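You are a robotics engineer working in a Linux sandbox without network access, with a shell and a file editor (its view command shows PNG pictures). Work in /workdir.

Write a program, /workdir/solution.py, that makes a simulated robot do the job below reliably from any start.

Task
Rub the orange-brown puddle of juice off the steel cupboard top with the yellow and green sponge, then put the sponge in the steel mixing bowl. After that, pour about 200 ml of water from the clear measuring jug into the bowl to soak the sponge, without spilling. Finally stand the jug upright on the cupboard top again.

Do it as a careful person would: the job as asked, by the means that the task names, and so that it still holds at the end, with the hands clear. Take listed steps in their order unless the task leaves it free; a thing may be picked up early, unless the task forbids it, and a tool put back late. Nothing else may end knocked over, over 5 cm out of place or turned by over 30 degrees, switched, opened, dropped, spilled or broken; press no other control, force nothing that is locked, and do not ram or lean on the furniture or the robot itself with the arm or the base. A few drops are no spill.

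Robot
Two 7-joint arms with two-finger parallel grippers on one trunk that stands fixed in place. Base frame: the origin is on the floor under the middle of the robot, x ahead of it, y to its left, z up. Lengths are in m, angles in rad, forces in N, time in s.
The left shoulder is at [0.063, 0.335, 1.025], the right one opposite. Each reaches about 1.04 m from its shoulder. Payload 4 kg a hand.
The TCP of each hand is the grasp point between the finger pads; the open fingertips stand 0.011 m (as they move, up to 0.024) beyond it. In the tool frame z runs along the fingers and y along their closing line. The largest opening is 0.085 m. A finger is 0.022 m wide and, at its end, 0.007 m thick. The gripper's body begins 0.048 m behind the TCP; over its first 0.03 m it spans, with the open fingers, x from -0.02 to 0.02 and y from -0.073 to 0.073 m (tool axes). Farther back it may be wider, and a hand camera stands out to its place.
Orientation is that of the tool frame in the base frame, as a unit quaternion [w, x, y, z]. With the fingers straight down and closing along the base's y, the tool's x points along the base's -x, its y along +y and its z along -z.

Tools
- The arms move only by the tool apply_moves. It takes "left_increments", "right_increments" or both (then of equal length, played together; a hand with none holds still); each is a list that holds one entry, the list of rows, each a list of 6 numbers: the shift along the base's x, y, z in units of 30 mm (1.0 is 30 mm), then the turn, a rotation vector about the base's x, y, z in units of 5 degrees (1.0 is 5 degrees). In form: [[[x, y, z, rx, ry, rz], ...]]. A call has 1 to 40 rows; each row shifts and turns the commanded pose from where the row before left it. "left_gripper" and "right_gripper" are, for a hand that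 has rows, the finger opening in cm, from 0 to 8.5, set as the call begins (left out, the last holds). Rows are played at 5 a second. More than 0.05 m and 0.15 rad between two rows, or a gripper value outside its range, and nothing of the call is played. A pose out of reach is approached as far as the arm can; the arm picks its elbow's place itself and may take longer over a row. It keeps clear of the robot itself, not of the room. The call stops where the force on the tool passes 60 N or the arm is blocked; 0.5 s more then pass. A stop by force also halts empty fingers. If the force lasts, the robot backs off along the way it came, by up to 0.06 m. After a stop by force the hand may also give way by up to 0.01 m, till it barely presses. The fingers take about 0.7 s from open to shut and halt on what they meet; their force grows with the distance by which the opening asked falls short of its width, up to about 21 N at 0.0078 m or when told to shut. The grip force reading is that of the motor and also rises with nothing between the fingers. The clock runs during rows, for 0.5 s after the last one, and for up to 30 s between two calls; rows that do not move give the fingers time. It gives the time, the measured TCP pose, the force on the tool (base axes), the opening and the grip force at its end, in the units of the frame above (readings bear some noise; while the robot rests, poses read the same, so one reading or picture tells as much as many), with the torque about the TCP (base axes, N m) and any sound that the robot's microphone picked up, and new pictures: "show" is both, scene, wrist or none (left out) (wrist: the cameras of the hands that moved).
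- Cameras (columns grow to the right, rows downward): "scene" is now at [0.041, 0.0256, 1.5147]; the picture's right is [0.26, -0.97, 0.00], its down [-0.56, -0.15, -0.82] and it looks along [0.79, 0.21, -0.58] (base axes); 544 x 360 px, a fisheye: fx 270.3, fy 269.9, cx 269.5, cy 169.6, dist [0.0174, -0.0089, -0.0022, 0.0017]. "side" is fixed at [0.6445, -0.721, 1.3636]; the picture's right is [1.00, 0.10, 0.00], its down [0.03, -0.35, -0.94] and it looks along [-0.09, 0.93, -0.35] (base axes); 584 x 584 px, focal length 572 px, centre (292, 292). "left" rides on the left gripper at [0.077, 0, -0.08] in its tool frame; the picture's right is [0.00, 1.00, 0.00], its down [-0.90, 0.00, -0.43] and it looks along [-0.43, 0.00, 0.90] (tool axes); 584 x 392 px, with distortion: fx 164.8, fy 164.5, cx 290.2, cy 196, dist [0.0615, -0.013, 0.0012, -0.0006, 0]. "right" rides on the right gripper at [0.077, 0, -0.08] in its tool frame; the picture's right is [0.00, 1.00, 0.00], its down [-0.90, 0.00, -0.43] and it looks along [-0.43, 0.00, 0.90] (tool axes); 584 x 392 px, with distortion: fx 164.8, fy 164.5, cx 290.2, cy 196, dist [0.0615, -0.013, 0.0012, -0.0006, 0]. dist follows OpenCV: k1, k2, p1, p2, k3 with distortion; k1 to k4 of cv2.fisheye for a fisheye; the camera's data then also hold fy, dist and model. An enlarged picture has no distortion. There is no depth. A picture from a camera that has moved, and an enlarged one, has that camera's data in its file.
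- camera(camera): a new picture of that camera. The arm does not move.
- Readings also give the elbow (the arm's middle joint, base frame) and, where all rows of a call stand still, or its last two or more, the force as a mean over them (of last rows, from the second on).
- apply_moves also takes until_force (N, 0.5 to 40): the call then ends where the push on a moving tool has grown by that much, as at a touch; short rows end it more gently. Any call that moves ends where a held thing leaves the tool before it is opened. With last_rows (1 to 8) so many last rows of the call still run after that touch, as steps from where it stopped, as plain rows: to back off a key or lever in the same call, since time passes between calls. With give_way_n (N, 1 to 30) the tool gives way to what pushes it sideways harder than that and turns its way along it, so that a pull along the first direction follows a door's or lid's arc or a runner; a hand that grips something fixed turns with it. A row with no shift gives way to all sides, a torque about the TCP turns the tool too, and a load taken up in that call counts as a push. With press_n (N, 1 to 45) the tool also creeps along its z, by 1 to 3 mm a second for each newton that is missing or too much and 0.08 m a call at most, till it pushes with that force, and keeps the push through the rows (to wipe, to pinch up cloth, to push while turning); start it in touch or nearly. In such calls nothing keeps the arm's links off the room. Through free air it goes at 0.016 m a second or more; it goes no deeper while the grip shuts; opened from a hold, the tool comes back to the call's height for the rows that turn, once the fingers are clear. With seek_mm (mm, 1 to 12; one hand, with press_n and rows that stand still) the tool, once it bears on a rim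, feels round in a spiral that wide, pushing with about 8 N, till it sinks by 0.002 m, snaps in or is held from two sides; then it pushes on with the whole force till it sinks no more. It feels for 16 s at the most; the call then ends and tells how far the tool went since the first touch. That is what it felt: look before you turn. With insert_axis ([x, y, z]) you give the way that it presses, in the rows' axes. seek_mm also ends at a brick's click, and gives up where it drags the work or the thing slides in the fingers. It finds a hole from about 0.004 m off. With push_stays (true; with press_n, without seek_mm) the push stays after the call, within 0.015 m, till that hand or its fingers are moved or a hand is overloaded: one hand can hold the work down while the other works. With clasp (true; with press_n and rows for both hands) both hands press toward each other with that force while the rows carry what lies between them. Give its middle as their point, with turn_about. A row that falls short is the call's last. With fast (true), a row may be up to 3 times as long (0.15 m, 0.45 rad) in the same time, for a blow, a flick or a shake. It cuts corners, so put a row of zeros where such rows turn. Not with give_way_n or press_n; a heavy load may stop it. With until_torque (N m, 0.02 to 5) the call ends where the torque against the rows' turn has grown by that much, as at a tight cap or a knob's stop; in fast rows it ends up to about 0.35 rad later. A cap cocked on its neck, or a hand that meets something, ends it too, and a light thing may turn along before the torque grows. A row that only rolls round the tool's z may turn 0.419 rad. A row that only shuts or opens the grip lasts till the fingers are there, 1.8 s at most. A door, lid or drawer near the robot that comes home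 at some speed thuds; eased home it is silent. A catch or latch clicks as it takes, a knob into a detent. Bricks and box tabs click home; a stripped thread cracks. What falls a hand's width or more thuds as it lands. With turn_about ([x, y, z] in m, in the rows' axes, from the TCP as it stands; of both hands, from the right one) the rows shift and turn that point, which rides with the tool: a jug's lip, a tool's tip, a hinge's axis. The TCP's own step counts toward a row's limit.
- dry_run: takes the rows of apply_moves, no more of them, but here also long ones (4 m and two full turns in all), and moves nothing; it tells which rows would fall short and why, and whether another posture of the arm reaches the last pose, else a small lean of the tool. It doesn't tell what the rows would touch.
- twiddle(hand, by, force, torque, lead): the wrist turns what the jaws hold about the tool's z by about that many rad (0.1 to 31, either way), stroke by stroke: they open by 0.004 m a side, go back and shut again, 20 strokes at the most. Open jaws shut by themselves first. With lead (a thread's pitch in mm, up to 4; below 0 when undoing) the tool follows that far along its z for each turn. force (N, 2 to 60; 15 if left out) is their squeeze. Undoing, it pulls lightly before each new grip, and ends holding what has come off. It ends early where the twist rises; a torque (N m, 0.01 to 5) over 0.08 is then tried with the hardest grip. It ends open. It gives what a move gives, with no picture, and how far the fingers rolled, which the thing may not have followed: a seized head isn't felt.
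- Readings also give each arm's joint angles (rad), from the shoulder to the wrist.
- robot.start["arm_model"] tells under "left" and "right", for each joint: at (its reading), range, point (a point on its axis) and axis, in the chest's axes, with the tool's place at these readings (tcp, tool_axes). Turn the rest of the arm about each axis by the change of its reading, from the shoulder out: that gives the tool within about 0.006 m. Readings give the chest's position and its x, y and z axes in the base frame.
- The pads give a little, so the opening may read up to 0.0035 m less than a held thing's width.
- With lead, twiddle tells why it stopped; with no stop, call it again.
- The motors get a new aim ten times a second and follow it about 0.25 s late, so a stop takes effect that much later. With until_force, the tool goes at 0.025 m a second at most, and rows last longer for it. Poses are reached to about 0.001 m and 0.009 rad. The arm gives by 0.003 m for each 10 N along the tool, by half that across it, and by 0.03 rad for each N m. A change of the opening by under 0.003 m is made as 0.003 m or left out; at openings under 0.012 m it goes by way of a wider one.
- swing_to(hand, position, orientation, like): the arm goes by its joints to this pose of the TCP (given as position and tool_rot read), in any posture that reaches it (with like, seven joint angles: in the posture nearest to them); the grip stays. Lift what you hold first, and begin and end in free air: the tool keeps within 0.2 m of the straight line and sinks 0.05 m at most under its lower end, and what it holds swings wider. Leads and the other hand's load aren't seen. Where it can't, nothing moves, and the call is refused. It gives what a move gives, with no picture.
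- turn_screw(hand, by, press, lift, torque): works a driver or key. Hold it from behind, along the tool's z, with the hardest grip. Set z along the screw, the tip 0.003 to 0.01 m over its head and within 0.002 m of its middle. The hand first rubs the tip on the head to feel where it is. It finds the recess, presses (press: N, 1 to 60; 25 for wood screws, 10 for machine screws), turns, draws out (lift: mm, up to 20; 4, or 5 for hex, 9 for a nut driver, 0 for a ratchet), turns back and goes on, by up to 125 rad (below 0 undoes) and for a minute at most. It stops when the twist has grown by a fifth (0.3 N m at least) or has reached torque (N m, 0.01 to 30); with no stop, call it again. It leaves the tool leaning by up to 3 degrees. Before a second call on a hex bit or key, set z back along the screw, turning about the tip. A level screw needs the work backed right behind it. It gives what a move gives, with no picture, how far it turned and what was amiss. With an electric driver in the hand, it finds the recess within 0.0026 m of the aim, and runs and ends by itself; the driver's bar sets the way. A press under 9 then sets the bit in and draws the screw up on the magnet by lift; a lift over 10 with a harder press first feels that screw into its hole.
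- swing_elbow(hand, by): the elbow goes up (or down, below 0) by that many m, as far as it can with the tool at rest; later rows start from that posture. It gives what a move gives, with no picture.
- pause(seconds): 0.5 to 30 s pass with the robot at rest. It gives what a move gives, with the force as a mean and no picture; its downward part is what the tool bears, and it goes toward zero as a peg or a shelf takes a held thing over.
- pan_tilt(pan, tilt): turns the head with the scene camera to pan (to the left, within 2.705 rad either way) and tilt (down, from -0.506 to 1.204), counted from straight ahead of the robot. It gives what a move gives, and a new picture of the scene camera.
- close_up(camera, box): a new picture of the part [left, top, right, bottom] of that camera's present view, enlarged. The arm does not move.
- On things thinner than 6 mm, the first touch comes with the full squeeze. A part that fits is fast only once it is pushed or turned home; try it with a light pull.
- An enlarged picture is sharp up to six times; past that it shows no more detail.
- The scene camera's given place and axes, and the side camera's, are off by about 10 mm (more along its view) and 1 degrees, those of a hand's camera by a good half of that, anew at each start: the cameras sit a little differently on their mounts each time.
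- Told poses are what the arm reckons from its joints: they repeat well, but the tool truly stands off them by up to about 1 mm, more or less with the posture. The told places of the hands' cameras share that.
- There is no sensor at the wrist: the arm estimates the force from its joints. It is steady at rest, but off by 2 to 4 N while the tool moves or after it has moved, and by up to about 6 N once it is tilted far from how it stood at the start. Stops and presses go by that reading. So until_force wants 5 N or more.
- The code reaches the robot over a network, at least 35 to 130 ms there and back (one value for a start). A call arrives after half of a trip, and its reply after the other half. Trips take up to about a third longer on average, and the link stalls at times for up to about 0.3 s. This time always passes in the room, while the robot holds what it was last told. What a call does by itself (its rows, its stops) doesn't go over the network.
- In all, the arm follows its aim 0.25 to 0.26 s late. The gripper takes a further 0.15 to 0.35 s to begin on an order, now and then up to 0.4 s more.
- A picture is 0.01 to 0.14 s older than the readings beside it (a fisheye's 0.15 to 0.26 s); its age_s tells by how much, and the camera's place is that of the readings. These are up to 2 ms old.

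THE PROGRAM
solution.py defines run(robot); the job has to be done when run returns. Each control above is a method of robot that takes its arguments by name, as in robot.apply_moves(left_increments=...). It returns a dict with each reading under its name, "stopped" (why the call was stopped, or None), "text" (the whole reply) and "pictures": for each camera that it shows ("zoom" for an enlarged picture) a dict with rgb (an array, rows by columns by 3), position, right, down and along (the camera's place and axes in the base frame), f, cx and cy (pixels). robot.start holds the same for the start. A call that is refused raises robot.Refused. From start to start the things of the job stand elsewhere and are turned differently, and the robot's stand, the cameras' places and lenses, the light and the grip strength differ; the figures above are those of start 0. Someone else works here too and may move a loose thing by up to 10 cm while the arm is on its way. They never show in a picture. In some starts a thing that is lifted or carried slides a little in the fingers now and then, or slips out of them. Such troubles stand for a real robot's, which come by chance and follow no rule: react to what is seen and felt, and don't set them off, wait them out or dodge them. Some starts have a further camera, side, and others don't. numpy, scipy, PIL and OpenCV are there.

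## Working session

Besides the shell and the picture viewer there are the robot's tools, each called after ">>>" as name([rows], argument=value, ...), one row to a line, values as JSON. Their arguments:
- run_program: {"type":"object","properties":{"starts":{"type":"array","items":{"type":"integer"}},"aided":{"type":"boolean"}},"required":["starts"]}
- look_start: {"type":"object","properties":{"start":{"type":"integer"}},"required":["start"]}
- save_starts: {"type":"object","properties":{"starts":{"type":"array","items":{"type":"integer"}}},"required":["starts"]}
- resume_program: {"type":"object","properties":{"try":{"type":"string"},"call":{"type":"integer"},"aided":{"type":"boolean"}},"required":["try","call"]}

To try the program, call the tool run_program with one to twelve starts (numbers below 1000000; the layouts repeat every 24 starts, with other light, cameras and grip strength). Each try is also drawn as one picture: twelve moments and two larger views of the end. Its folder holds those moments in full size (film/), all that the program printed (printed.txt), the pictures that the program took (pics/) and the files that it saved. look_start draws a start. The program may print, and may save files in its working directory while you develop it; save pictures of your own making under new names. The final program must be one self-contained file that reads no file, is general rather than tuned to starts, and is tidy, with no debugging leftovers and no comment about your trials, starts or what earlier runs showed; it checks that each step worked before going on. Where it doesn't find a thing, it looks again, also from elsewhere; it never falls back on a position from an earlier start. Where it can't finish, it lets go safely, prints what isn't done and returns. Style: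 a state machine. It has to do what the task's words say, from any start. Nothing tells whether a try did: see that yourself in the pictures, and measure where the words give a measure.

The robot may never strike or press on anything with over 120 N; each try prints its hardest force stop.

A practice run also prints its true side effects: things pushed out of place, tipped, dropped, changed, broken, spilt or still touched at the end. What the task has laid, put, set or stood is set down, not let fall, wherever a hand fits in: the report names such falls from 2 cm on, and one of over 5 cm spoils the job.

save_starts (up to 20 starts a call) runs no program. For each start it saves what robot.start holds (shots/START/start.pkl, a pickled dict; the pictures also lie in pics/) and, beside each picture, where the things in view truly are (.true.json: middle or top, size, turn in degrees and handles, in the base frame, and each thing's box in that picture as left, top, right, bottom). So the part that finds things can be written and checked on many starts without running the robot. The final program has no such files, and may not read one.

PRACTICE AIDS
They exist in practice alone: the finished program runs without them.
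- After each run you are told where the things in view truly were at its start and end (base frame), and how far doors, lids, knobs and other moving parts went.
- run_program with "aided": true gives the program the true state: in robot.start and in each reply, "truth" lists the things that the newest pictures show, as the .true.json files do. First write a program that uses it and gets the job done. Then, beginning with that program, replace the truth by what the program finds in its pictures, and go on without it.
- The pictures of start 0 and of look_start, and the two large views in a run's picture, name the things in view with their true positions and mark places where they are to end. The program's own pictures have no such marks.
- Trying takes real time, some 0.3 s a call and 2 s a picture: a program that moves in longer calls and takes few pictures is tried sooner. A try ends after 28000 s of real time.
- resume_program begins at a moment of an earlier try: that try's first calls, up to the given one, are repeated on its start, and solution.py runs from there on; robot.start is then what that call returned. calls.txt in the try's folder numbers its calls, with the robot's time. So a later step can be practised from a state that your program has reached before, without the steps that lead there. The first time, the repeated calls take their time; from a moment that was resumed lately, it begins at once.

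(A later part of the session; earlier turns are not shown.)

View /workdir/v/side0.png

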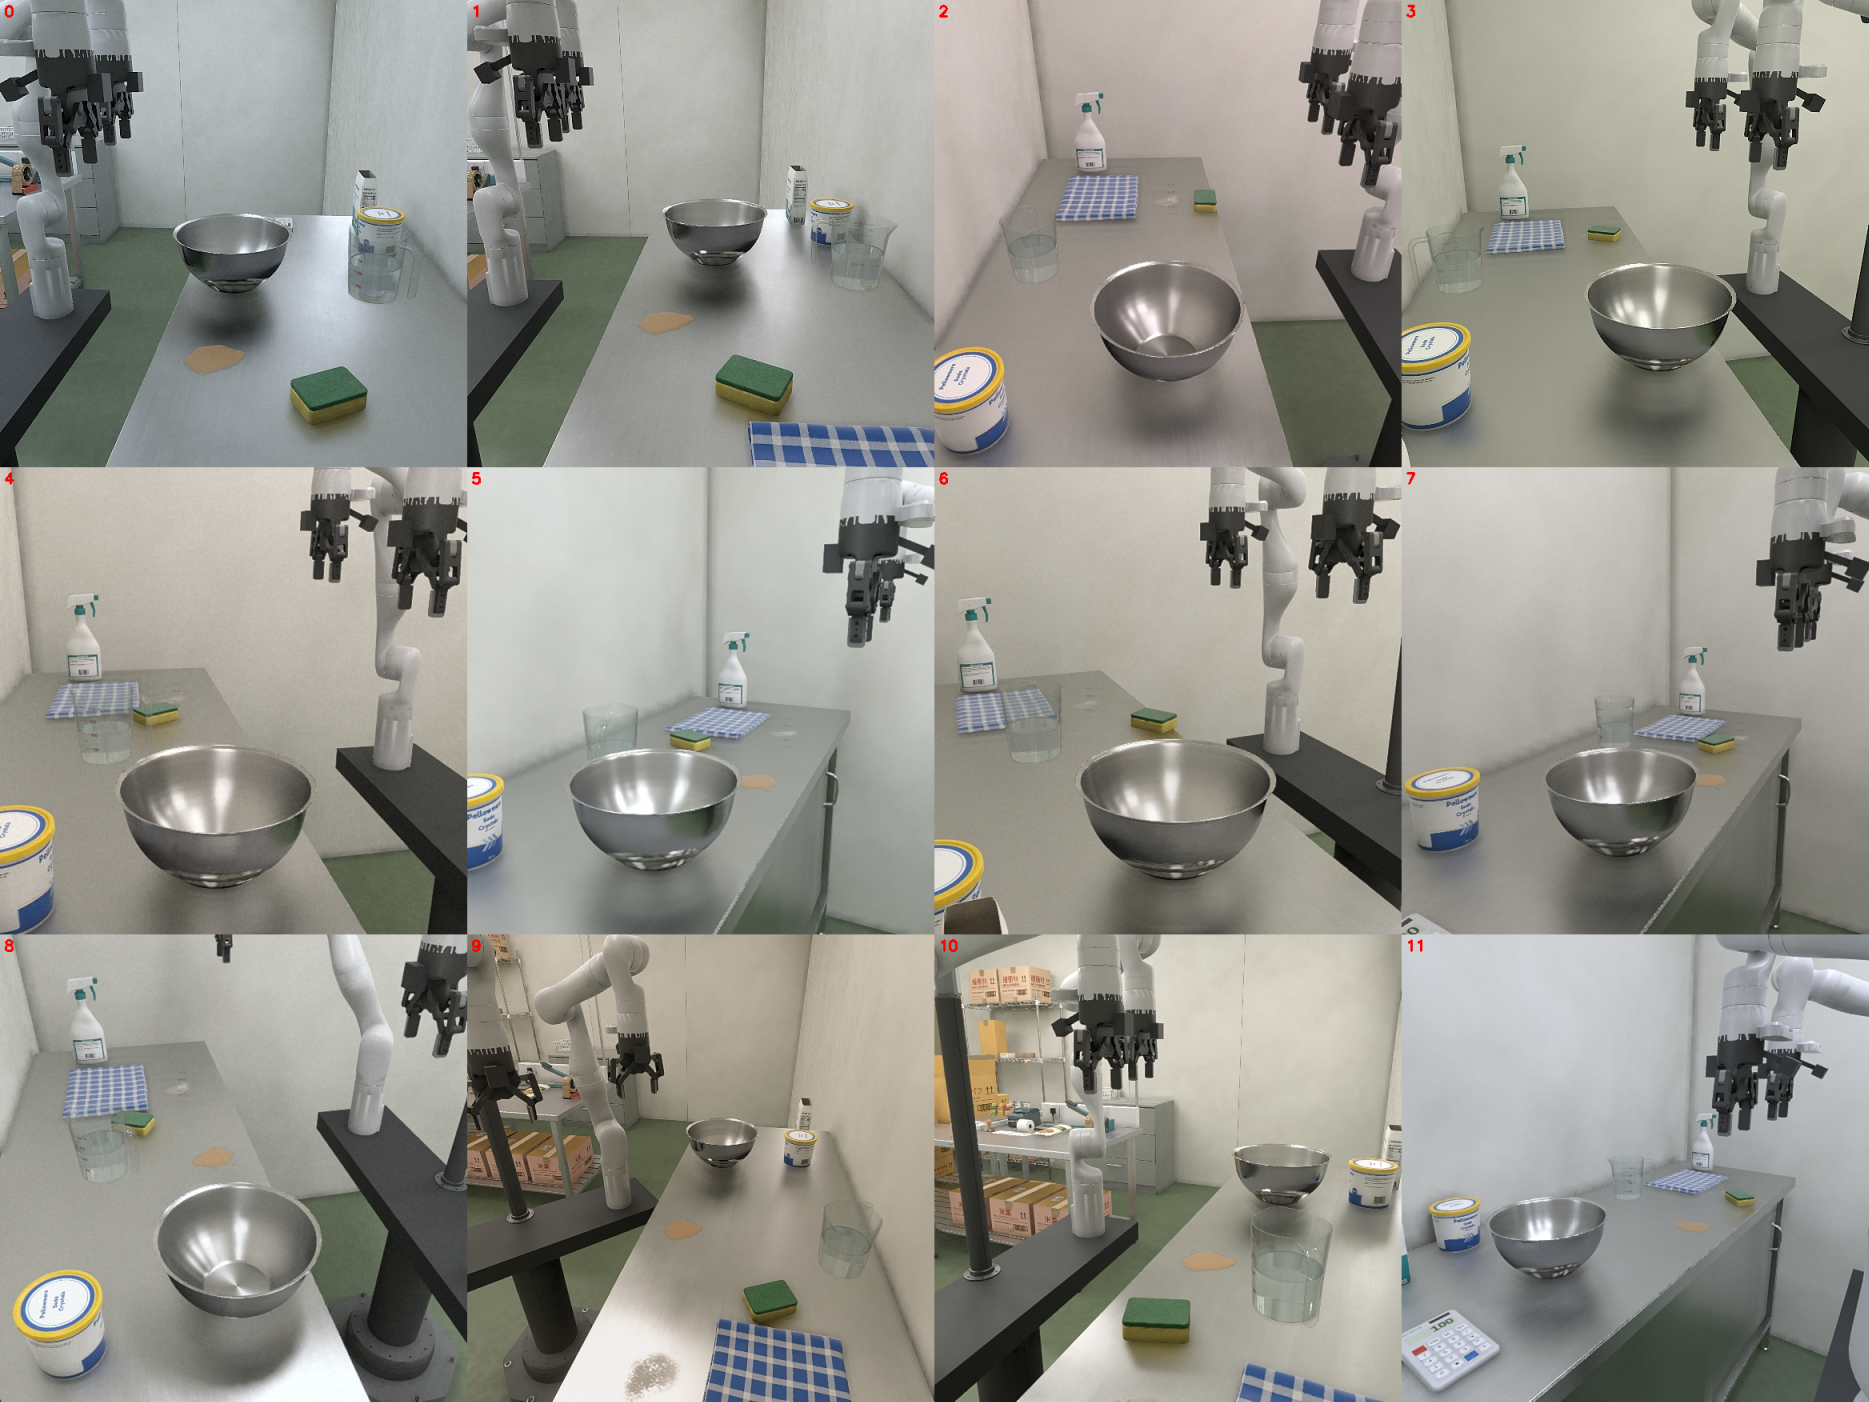

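View /workdir/v/scene0.png

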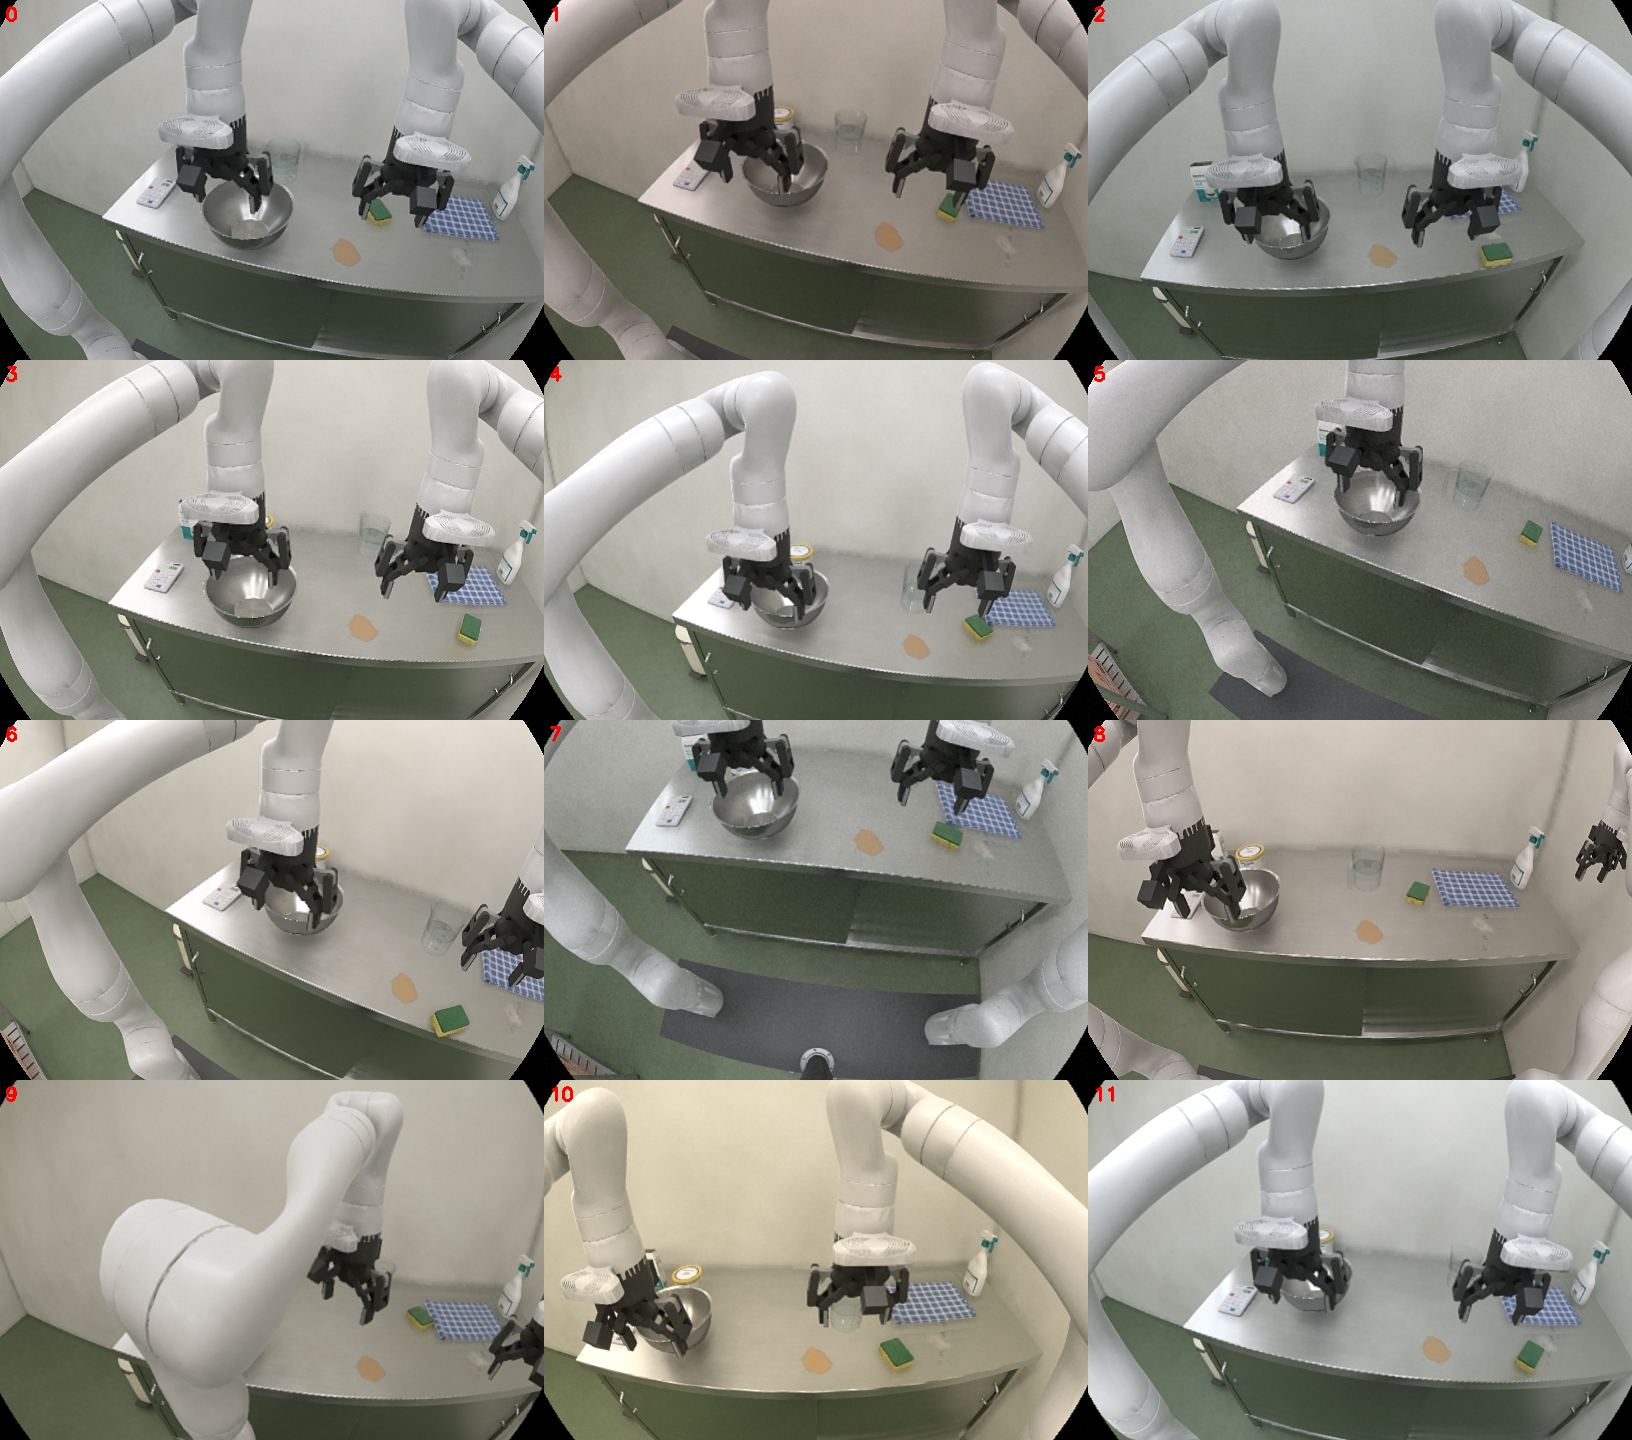

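View /workdir/v/side1.png

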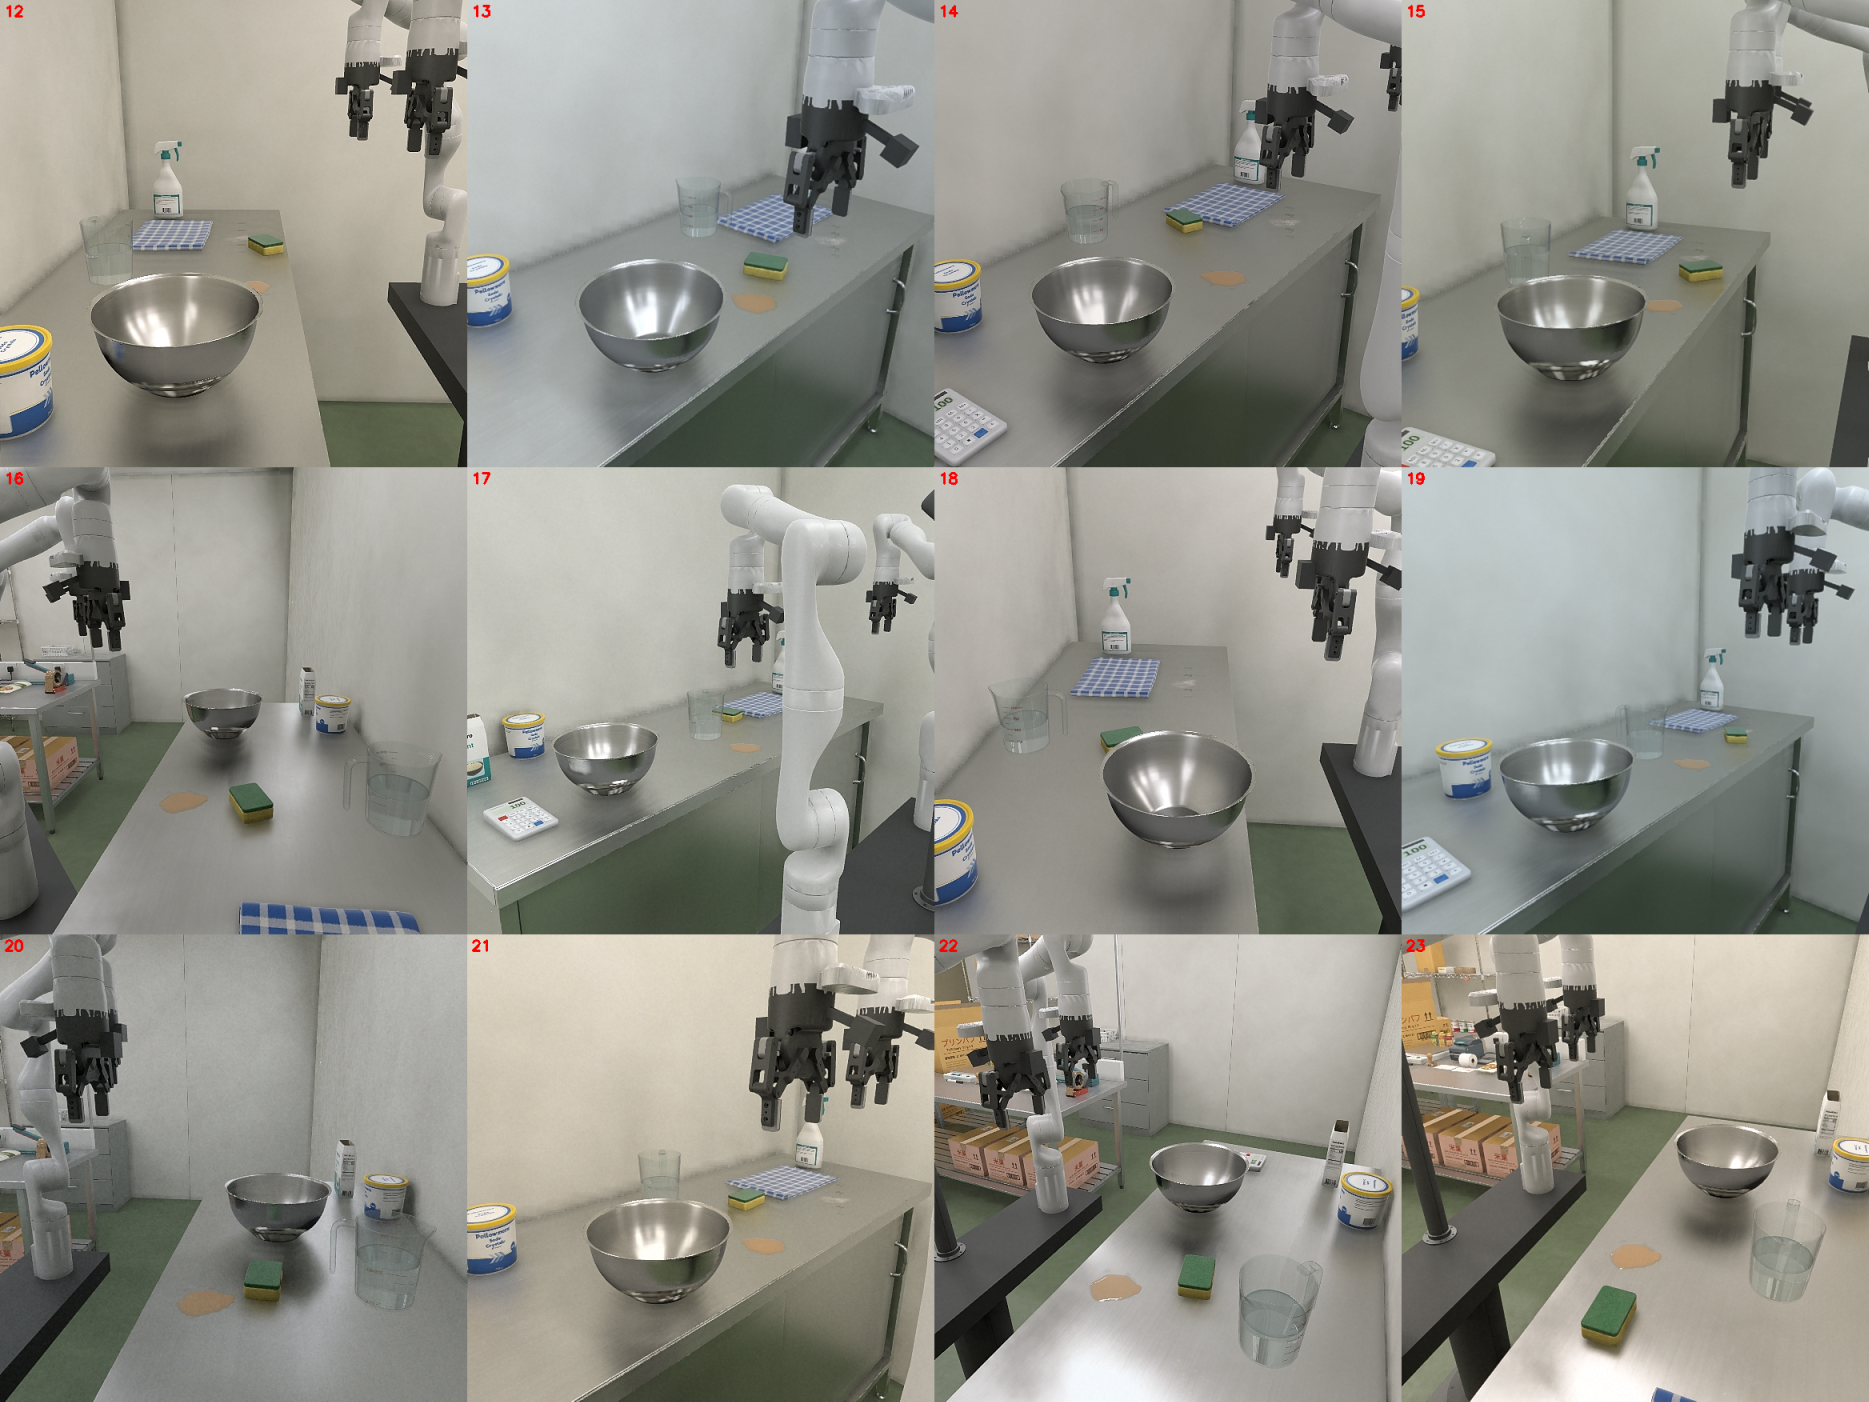

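View /workdir/v/scene1.png

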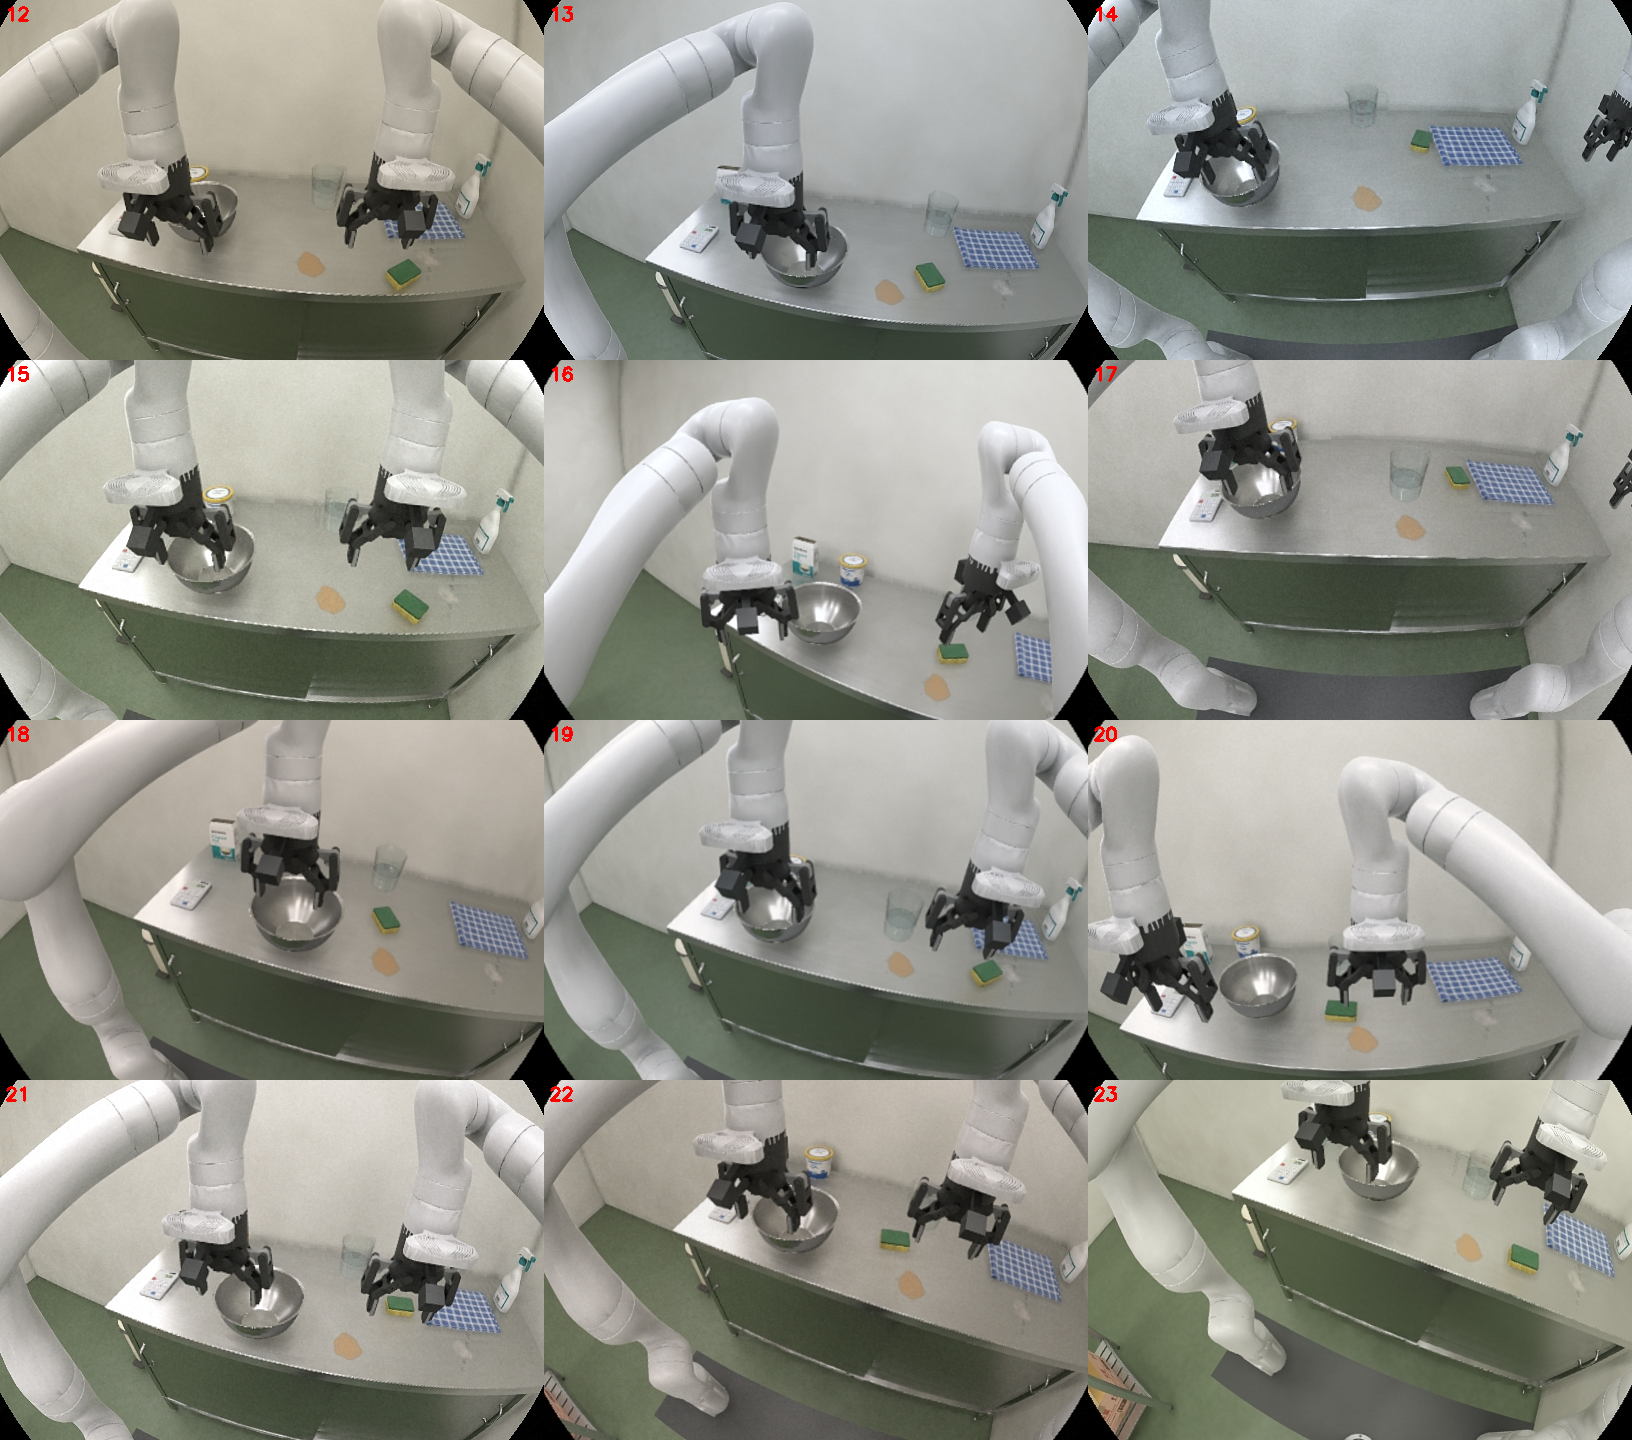

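```bash
cd /workdir; cat > solution.py <<'E'
import json, numpy as np
def run(robot):
    s = robot.start
    print(s.keys())
    print(json.dumps(s.get('truth'), default=str))
    print([m for m in dir(robot) if not m.startswith('_')])
    r = robot.close_up(camera='side', box=[370, 330, 570, 490])
    print(r['text']); print({k: v for k, v in r['pictures']['zoom'].items() if k != 'rgb'}, r['pictures']['zoom']['rgb'].shape)
    print(json.dumps(r.get('truth'), default=str))
    r = robot.close_up(camera='side', box=[180, 400, 380, 520])
    r = robot.close_up(camera='scene', box=[290, 60, 400, 160])
    print(r['text']); print({k: v for k, v in r['pictures']['zoom'].items() if k != 'rgb'}, r['pictures']['zoom']['rgb'].shape)
    r = robot.pause(seconds=1)
    print(r)
    r = robot.dry_run(right_increments=[[[20, 0, 0, 0, 0, 0]]])
    print(r)
E
```

```text
(no output)
```

>>> run_program(starts=[20], aided=true)

```text
start 20: the program ran to its end; ended at 2 s after 5 calls; force stops 0; side effects: none; picture: runs/003_start20/film.png
truly, at the start (base frame, m): sponge middle [0.655, 0.041, 0.916]; measuring jug middle [0.86, 0.035, 0.972], turned 165.0 degrees; steel mixing bowl middle [0.68, 0.298, 0.962], turned -95.0 degrees; steel cupboard top top [0.742, 0.0, 0.9], turned -90.0 degrees
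truly, at the end (base frame, m): sponge middle [0.655, 0.041, 0.916]; measuring jug middle [0.86, 0.035, 0.972], turned 165.0 degrees; steel mixing bowl middle [0.68, 0.298, 0.962], turned -95.0 degrees; steel cupboard top top [0.742, 0.0, 0.9], turned -90.0 degrees
, 'time_s': 2.0, 'left_position': [0.2823, 0.2487, 1.279], 'left_tool_rot': [0.001, 0.0, 1.0, -0.001], 'left_contact_force': [0.0, 0.0, 0.0], 'left_mean force': [-0.06, 0.06, -0.02], 'left_ft_torque': [0.0, 0.0, 0.0], 'left_width': 0.0852, 'left_finger_force': 0.1, 'left_joint angles': [0.813, -0.122, 0.37, 1.203, 0.049, 2.049, 2.717], 'left_elbow': [0.03, 0.37, 1.443], 'right_position': [0.375, -0.0327, 1.2361], 'right_tool_rot': [0.0, 0.0, 1.0, 0.001], 'right_contact_force': [0.1, 0.0, 0.0], 'right_mean force': [0.04, 0.03, -0.05], 'right_ft_torque': [0.01, 0.01, -0.01], 'right_width': 0.0852, 'right_finger_force': 0.0, 'right_joint angles': [0.773, 0.349, 0.037, 0.81, -0.014, 1.981, 2.398], 'right_elbow': [0.1669, -0.2329, 1.4201], 'chest position': [0.0001, -0.0001, 1.0248], 'chest axes': [[1.0, 0.0, 0.0], [0.0, 1.0, 0.0], [0.0, 0.0, 1.0]], 'head pan, tilt': [-0.009, 0.358], 'truth': [{'name': 'sponge', 'centre': [0.655, 0.041, 0.916], 'corners': [[0.629, 0.088, 0.903], [0.621, -0.001, 0.917], [0.681, -0.006, 0.903], [0.689, 0.083, 0.903]], 'top_z': 0.932}, {'name': 'measuring jug', 'centre': [0.86, 0.035, 0.972], 'size': [0.173, 0.12, 0.145], 'yaw': 165.0, 'tilt': 0, 'foot_top_z': [0.9, 1.045], 'handles': [[0.782, 0.055, 0.98]]}, {'name': 'steel mixing bowl', 'centre': [0.68, 0.298, 0.962], 'size': [0.26, 0.256, 0.125], 'yaw': -95.0, 'tilt': 0, 'foot_top_z': [0.9, 1.025]}, {'name': 'steel cupboard top', 'top': [0.742, 0.0, 0.9], 'size': [1.59, 0.576], 'yaw': -90.0}], 'pictures': {}}
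{'stopped': None, 'text': 'right hand would fall short: row 1 (row 1: joint 6 at its end (1 is at the shoulder); short by 0.544 m and 0.0 rad; no clear posture reaches the last pose from here)', 'right hand would fall short': 'row 1 (row 1: joint 6 at its end (1 is at the shoulder); short by 0.544 m and 0.0 rad; no clear posture reaches the last pose from here)', 'truth': [{'name': 'sponge', 'centre': [0.655, 0.041, 0.916], 'corners': [[0.629, 0.088, 0.903], [0.621, -0.001, 0.917], [0.681, -0.006, 0.903], [0.689, 0.083, 0.903]], 'top_z': 0.932}, {'name': 'measuring jug', 'centre': [0.86, 0.035, 0.972], 'size': [0.173, 0.12, 0.145], 'yaw': 165.0, 'tilt': 0, 'foot_top_z': [0.9, 1.045], 'handles': [[0.782, 0.055, 0.98]]}, {'name': 'steel mixing bowl', 'centre': [0.68, 0.298, 0.962], 'size': [0.26, 0.256, 0.125], 'yaw': -95.0, 'tilt': 0, 'foot_top_z': [0.9, 1.025]}, {'name': 'steel cupboard top', 'top': [0.742, 0.0, 0.9], 'size': [1.59, 0.576], 'yaw': -90.0}], 'pictures': {}}
```

```bash
cd /workdir; ls -R runs/003_start20 | head -50; cut -c1-900 runs/003_start20/printed.txt | head -60; cat runs/003_start20/calls.txt
```

```text
runs/003_start20:
calls.txt
film
film.png
pics
printed.txt
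solution.py

runs/003_start20/film:
00_0s.png
01_0s.png
02_0s.png
03_0s.png
04_0s.png
05_0s.png
06_2s.png
07_2s.png
08_2s.png
09_2s.png
10_2s.png
11_2s.png

runs/003_start20/pics:
000_left.json
000_left.png
000_right.json
000_right.png
000_scene.json
000_scene.png
000_side.json
000_side.png
001_zoom.json
001_zoom.png
002_zoom.json
002_zoom.png
003_zoom.json
003_zoom.png
dict_keys(['stopped', 'text', 'time_s', 'left_position', 'left_tool_rot', 'left_contact_force', 'left_ft_torque', 'left_width', 'left_finger_force', 'left_joint angles', 'left_elbow', 'right_position', 'right_tool_rot', 'right_contact_force', 'right_ft_torque', 'right_width', 'right_finger_force', 'right_joint angles', 'right_elbow', 'chest position', 'chest axes', 'head pan, tilt', 'truth', 'pictures', 'arm_model'])
[{"name": "sponge", "centre": [0.655, 0.041, 0.916], "corners": [[0.629, 0.088, 0.903], [0.621, -0.001, 0.917], [0.681, -0.006, 0.903], [0.689, 0.083, 0.903]], "top_z": 0.932}, {"name": "measuring jug", "centre": [0.86, 0.035, 0.972], "size": [0.173, 0.12, 0.145], "yaw": 165.0, "tilt": 0, "foot_top_z": [0.9, 1.045], "handles": [[0.782, 0.055, 0.98]]}, {"name": "steel mixing bowl", "centre": [0.68, 0.298, 0.962], "size": [0.26, 0.256, 0.125], "yaw": -95.0, "tilt": 0, "foot_top_z": [0.9, 1.025]}, {"name": "steel cupboard top", "top": [0.742, 0.0, 0.9], "size": [1.59, 0.576], "yaw": -90.0}]
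['Refused', 'start']
2.92 times; it has an f, cx and cy of its own
{'position': array([ 0.6625, -0.6411,  1.3051]), 'right': array([0.9952, 0.0982, 0.    ]), 'down': array([ 0.0232, -0.2347, -0.9718]), 'along': array([-0.0955,  0.9671, -0.2358]), 'f': 1439.3, 'cx': -227.8, 'cy': -52.6, 'age_s': 0.079} (584, 584, 3)
[{"name": "sponge", "centre": [0.655, 0.041, 0.916], "corners": [[0.629, 0.088, 0.903], [0.621, -0.001, 0.917], [0.681, -0.006, 0.903], [0.689, 0.083, 0.903]], "top_z": 0.932}, {"name": "measuring jug", "centre": [0.86, 0.035, 0.972], "size": [0.173, 0.12, 0.145], "yaw": 165.0, "tilt": 0, "foot_top_z": [0.9, 1.045], "handles": [[0.782, 0.055, 0.98]]}, {"name": "steel mixing bowl", "centre": [0.68, 0.298, 0.962], "size": [0.26, 0.256, 0.125], "yaw": -95.0, "tilt": 0, "foot_top_z": [0.9, 1.025]}, {"name": "steel cupboard top", "top": [0.742, 0.0, 0.9], "size": [1.59, 0.576], "yaw": -90.0}]
4.20 times; it has an f, cx and cy of its own
{'position': array([ 5.1200e-02, -8.0000e-04,  1.5414e+00]), 'right': array([-0.0082, -1.    ,  0.    ]), 'down': array([-0.3502,  0.0029, -0.9367]), 'along': array([ 0.9366, -0.0077, -0.3502]), 'f': 1135.3, 'cx': -86.6, 'cy': 556.9, 'age_s': 0.24} (544, 544, 3)
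{'stopped': None, 'text': 'time_s: 2.0\nleft_position: [0.2823, 0.2487, 1.279]\nleft_tool_rot: [0.001, 0.0, 1.0, -0.001]\nleft_contact_force: [0.0, 0.0, 0.0]\nleft_mean force: [-0.06, 0.06, -0.02]\nleft_ft_torque: [0.0, 0.0, 0.0]\nleft_width: 0.0852\nleft_finger_force: 0.1\nleft_joint angles: [0.813, -0.122, 0.37, 1.203, 0.049, 2.049, 2.717]\nleft_elbow: [0.03, 0.37, 1.443]\nright_position: [0.375, -0.0327, 1.2361]\nright_tool_rot: [0.0, 0.0, 1.0, 0.001]\nright_contact_force: [0.1, 0.0, 0.0]\nright_mean force: [0.04, 0.03, -0.05]\nright_ft_torque: [0.01, 0.01, -0.01]\nright_width: 0.0852\nright_finger_force: 0.0\nright_joint angles: [0.773, 0.349, 0.037, 0.81, -0.014, 1.981, 2.398]\nright_elbow: [0.1669, -0.2329, 1.4201]\nchest position: [0.0001, -0.0001, 1.0248]\nchest axes: [[1.0, 0.0, 0.0], [0.0, 1.0, 0.0], [0.0, 0.0, 1.0]]\nhead pan, tilt: [-0.009, 0.358]', 'time_s': 2.0, 'left_posit
{'stopped': None, 'text': 'right hand would fall short: row 1 (row 1: joint 6 at its end (1 is at the shoulder); short by 0.544 m and 0.0 rad; no clear posture reaches the last pose from here)', 'right hand would fall short': 'row 1 (row 1: joint 6 at its end (1 is at the shoulder); short by 0.544 m and 0.0 rad; no clear posture reaches the last pose from here)', 'truth': [{'name': 'sponge', 'centre': [0.655, 0.041, 0.916], 'corners': [[0.629, 0.088, 0.903], [0.621, -0.001, 0.917], [0.681, -0.006, 0.903], [0.689, 0.083, 0.903]], 'top_z': 0.932}, {'name': 'measuring jug', 'centre': [0.86, 0.035, 0.972], 'size': [0.173, 0.12, 0.145], 'yaw': 165.0, 'tilt': 0, 'foot_top_z': [0.9, 1.045], 'handles': [[0.782, 0.055, 0.98]]}, {'name': 'steel mixing bowl', 'centre': [0.68, 0.298, 0.962], 'size': [0.26, 0.256, 0.125], 'yaw': -95.0, 'tilt': 0, 'foot_top_z': [0.9, 1.025]}, {'name': 'steel cupboard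 
1 0.1 s close_up
2 0.2 s close_up
3 0.4 s close_up
4 2.0 s pause
5 2.1 s dry_run
```

View /workdir/runs/003_start20/pics/001_zoom.png

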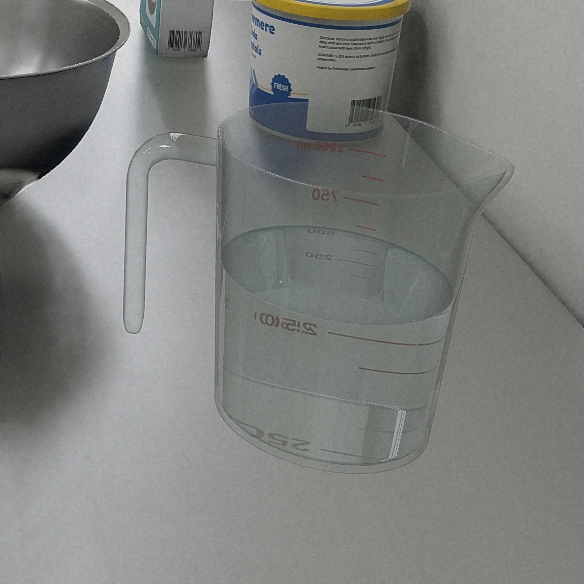

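```bash
cd /workdir; cat > lib.py <<'E'
import numpy as np, cv2, json, pickle, glob
from scipy.spatial.transform import Rotation as Rot
def loadpic(p):
    d=json.load(open(p[:-4]+'.json'))
    d={k:(np.array(v,float) if isinstance(v,list) else v) for k,v in d.items()}
    d['rgb']=cv2.imread(p)[:,:,::-1].copy()
    return d
def project(c,P):
    P=np.asarray(P,float)
    q=P-c['position']
    x,y,z=q@c['right'],q@c['down'],q@c['along']
    m=c.get('model')
    if m=='fisheye':
        r=np.hypot(x,y); th=np.arctan2(r,z); k=c['dist']
        td=th*(1+k[0]*th**2+k[1]*th**4+k[2]*th**6+k[3]*th**8)
        s=td/np.maximum(r,1e-9); u,v=x*s,y*s
    else:
        u,v=x/z,y/z
        if m=='radial':
            k1,k2,p1,p2,k3=c['dist']; r2=u*u+v*v; s=1+k1*r2+k2*r2**2+k3*r2**3
            u,v=u*s+2*p1*u*v+p2*(r2+2*u*u), v*s+p1*(r2+2*v*v)+2*p2*u*v
    return np.stack([c['cx']+c['f']*u,c['cy']+c.get('fy',c['f'])*v],-1)
def ray(c,uv):
    uv=np.asarray(uv,float)
    u=(uv[...,0]-c['cx'])/c['f']; v=(uv[...,1]-c['cy'])/c.get('fy',c['f'])
    m=c.get('model')
    if m=='fisheye':
        td=np.hypot(u,v); th=td.copy(); k=c['dist']
        for _ in range(8): th=td/(1+k[0]*th**2+k[1]*th**4+k[2]*th**6+k[3]*th**8)
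        s=np.sin(th)/np.maximum(td,1e-9); x,y,z=u*s,v*s,np.cos(th)
    else:
        x,y=u.copy(),v.copy()
        if m=='radial':
            k1,k2,p1,p2,k3=c['dist']
            for _ in range(12):
                r2=x*x+y*y; s=1+k1*r2+k2*r2**2+k3*r2**3
                x,y=(u-2*p1*x*y-p2*(r2+2*x*x))/s,(v-p1*(r2+2*y*y)-2*p2*x*y)/s
        z=np.ones_like(x)
    d=x[...,None]*c['right']+y[...,None]*c['down']+z[...,None]*c['along']
    return d/np.linalg.norm(d,axis=-1,keepdims=True)
def onplane(c,uv,z):
    d=ray(c,uv); t=(z-c['position'][2])/d[...,2]
    return c['position']+d*t[...,None]
def truth(s):
    T={}
    for f in glob.glob(f'/workdir/shots/{s%24}/pics/*.true.json'):
        for t in json.load(open(f))['things']: T[t['name']]=t
    return T
def start(s): return pickle.load(open(f'/workdir/shots/{s}/start.pkl','rb'))
E
python3 -c "
from lib import *
c=loadpic('runs/003_start20/pics/001_zoom.png')
im=cv2.resize(c['rgb'][80:500,100:540,::-1],None,fx=3,fy=3,interpolation=cv2.INTER_CUBIC)
im=np.clip((im.astype(float)-60)*2.2,0,255).astype(np.uint8)
cv2.imwrite('v/a.png',im)
"
```

```text
(no output)
```

View /workdir/v/a.png

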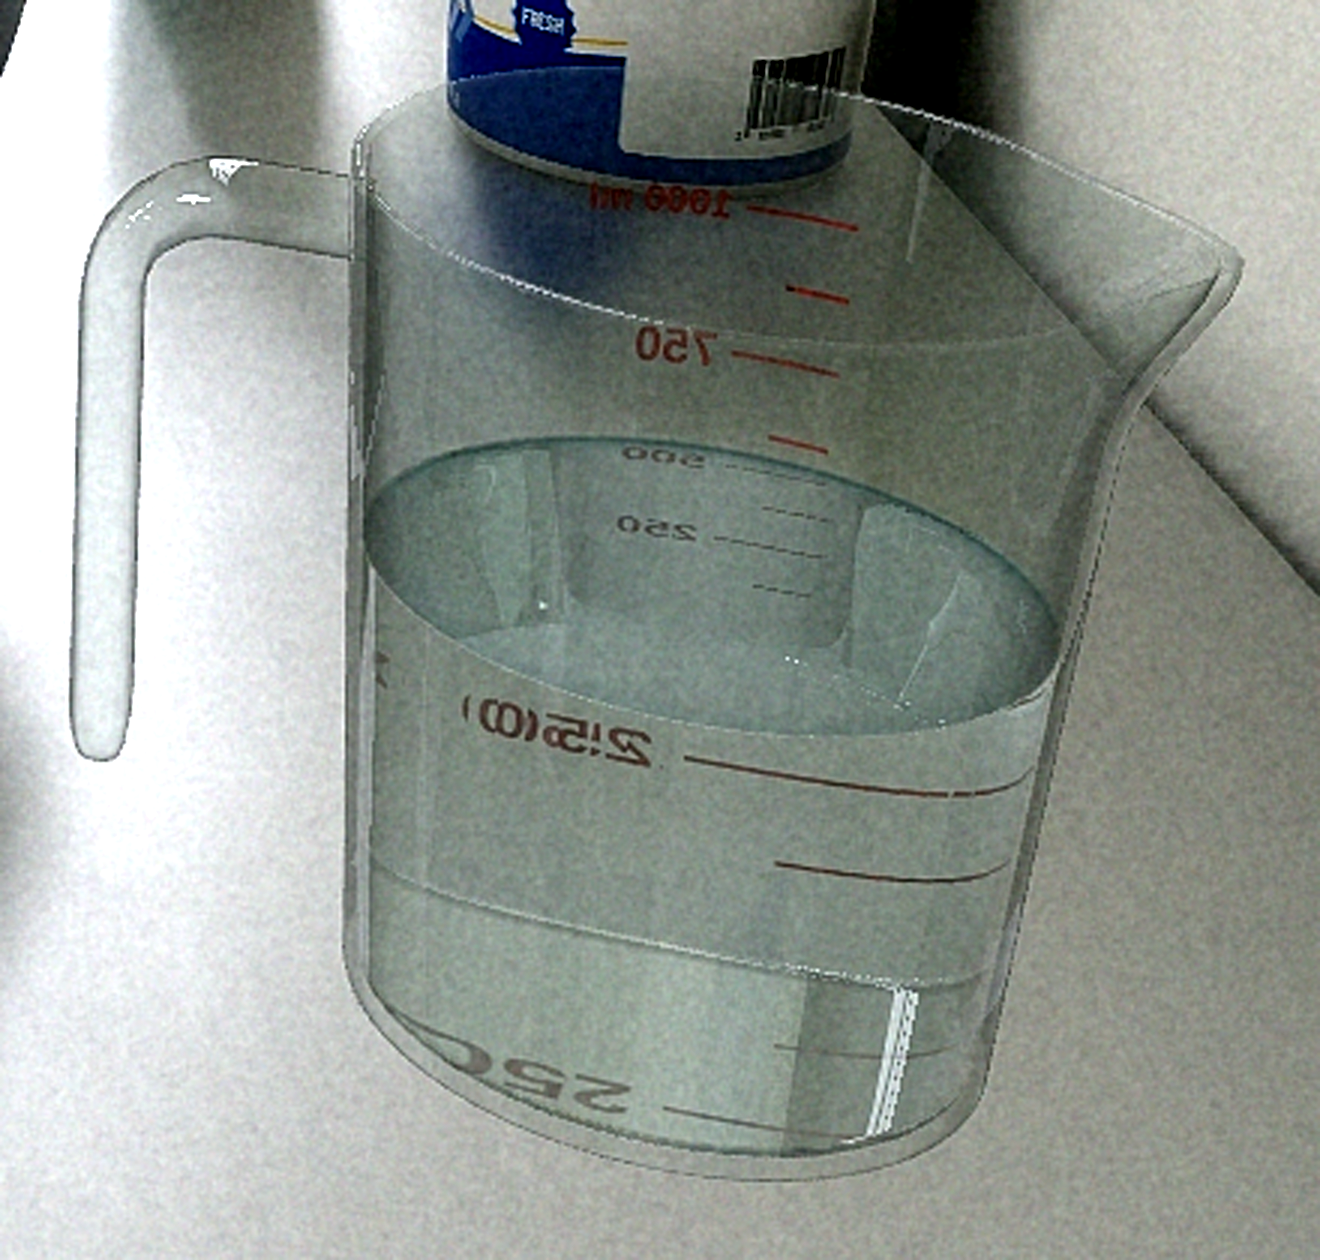

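```bash
cd /workdir; cat > fit0.py <<'E'
from lib import *
from scipy.optimize import least_squares
c=loadpic('runs/003_start20/pics/001_zoom.png')
def px(p): return (np.array(p,float)+0.5)/3-0.5+[100,80]
rim=px([(352,155),(380,113),(447,83),(500,72),(560,66),(620,66),(700,70),(860,95),(940,120),(400,222),(450,255),(520,288),(600,315),(700,335),(800,343),(900,343)])
foot=px([(360,1010),(400,1060),(480,1115),(560,1148),(640,1168),(720,1178),(800,1180),(880,1168),(940,1146),(975,1115)])
water=px([(366,530),(400,478),(480,447),(560,436),(640,438),(720,450),(800,471),(880,499),(960,541),(1020,586),(1060,640),(1030,695),(960,725),(880,736),(800,735),(720,725),(640,708),(560,683),(480,648),(400,592)])
def res(p):
    x,y,rf,zw,rw=p
    out=[]
    for pts,z,r in((rim,1.045,0.06),(foot,0.901,rf),(water,zw,rw)):
        P=onplane(c,pts,z); out+=list(np.hypot(P[:,0]-x,P[:,1]-y)-r)
    return np.array(out)*1000
o=least_squares(res,[0.87,0.03,0.05,0.97,0.053]); print(o.x,np.round(o.fun,1))
x,y=o.x[:2]; h=np.array([np.cos(np.radians(165)),np.sin(np.radians(165)),0]); n=np.array([-h[1],h[0],0])
for name,p in dict(spout=(1243,262),hbot=(100,760),hout_low=(72,700),hin_low=(132,700),hout=(82,300),hin=(147,290),htop=(230,155),hunder=(230,236),htop2=(345,175),hunder2=(345,258),sp1=(1145,400),sp2=(1110,500),sp3=(1200,335)).items():
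    d=ray(c,px(p)); t=((np.array([x,y,0.9])-c['position'])@n)/(d@n); P=c['position']+t*d-[x,y,0.9]
    print(name,round(P@h,4),round(P[2],4))
E
python3 fit0.py
```

```text
[0.87622277 0.04521148 0.05570744 0.97752976 0.05346081] [-0.3 -0.1  1.1  1.9  2.5  2.3  2.5  2.1  0.  -0.8  0.2  1.7  3.1  3.
  1.3 -0.1 -2.5 -0.4  1.5  1.9  1.5  0.8  0.4 -0.4 -0.9 -1.9 -0.7 -0.2
  0.5  1.6  1.6  0.6 -1.  -1.6 -2.2 -1.   1.7  2.1  2.1  1.7  1.   0.
 -0.9 -1.6 -2.  -1.8]
spout -0.0748 0.1442
hbot 0.0944 0.0255
hout_low 0.0998 0.0361
hin_low 0.0896 0.038
hout 0.1024 0.1116
hin 0.0916 0.115
htop 0.0795 0.1413
hunder 0.0785 0.1268
htop2 0.0607 0.1403
hunder2 0.0596 0.1255
sp1 -0.0635 0.119
sp2 -0.0602 0.1012
sp3 -0.0701 0.1312
```

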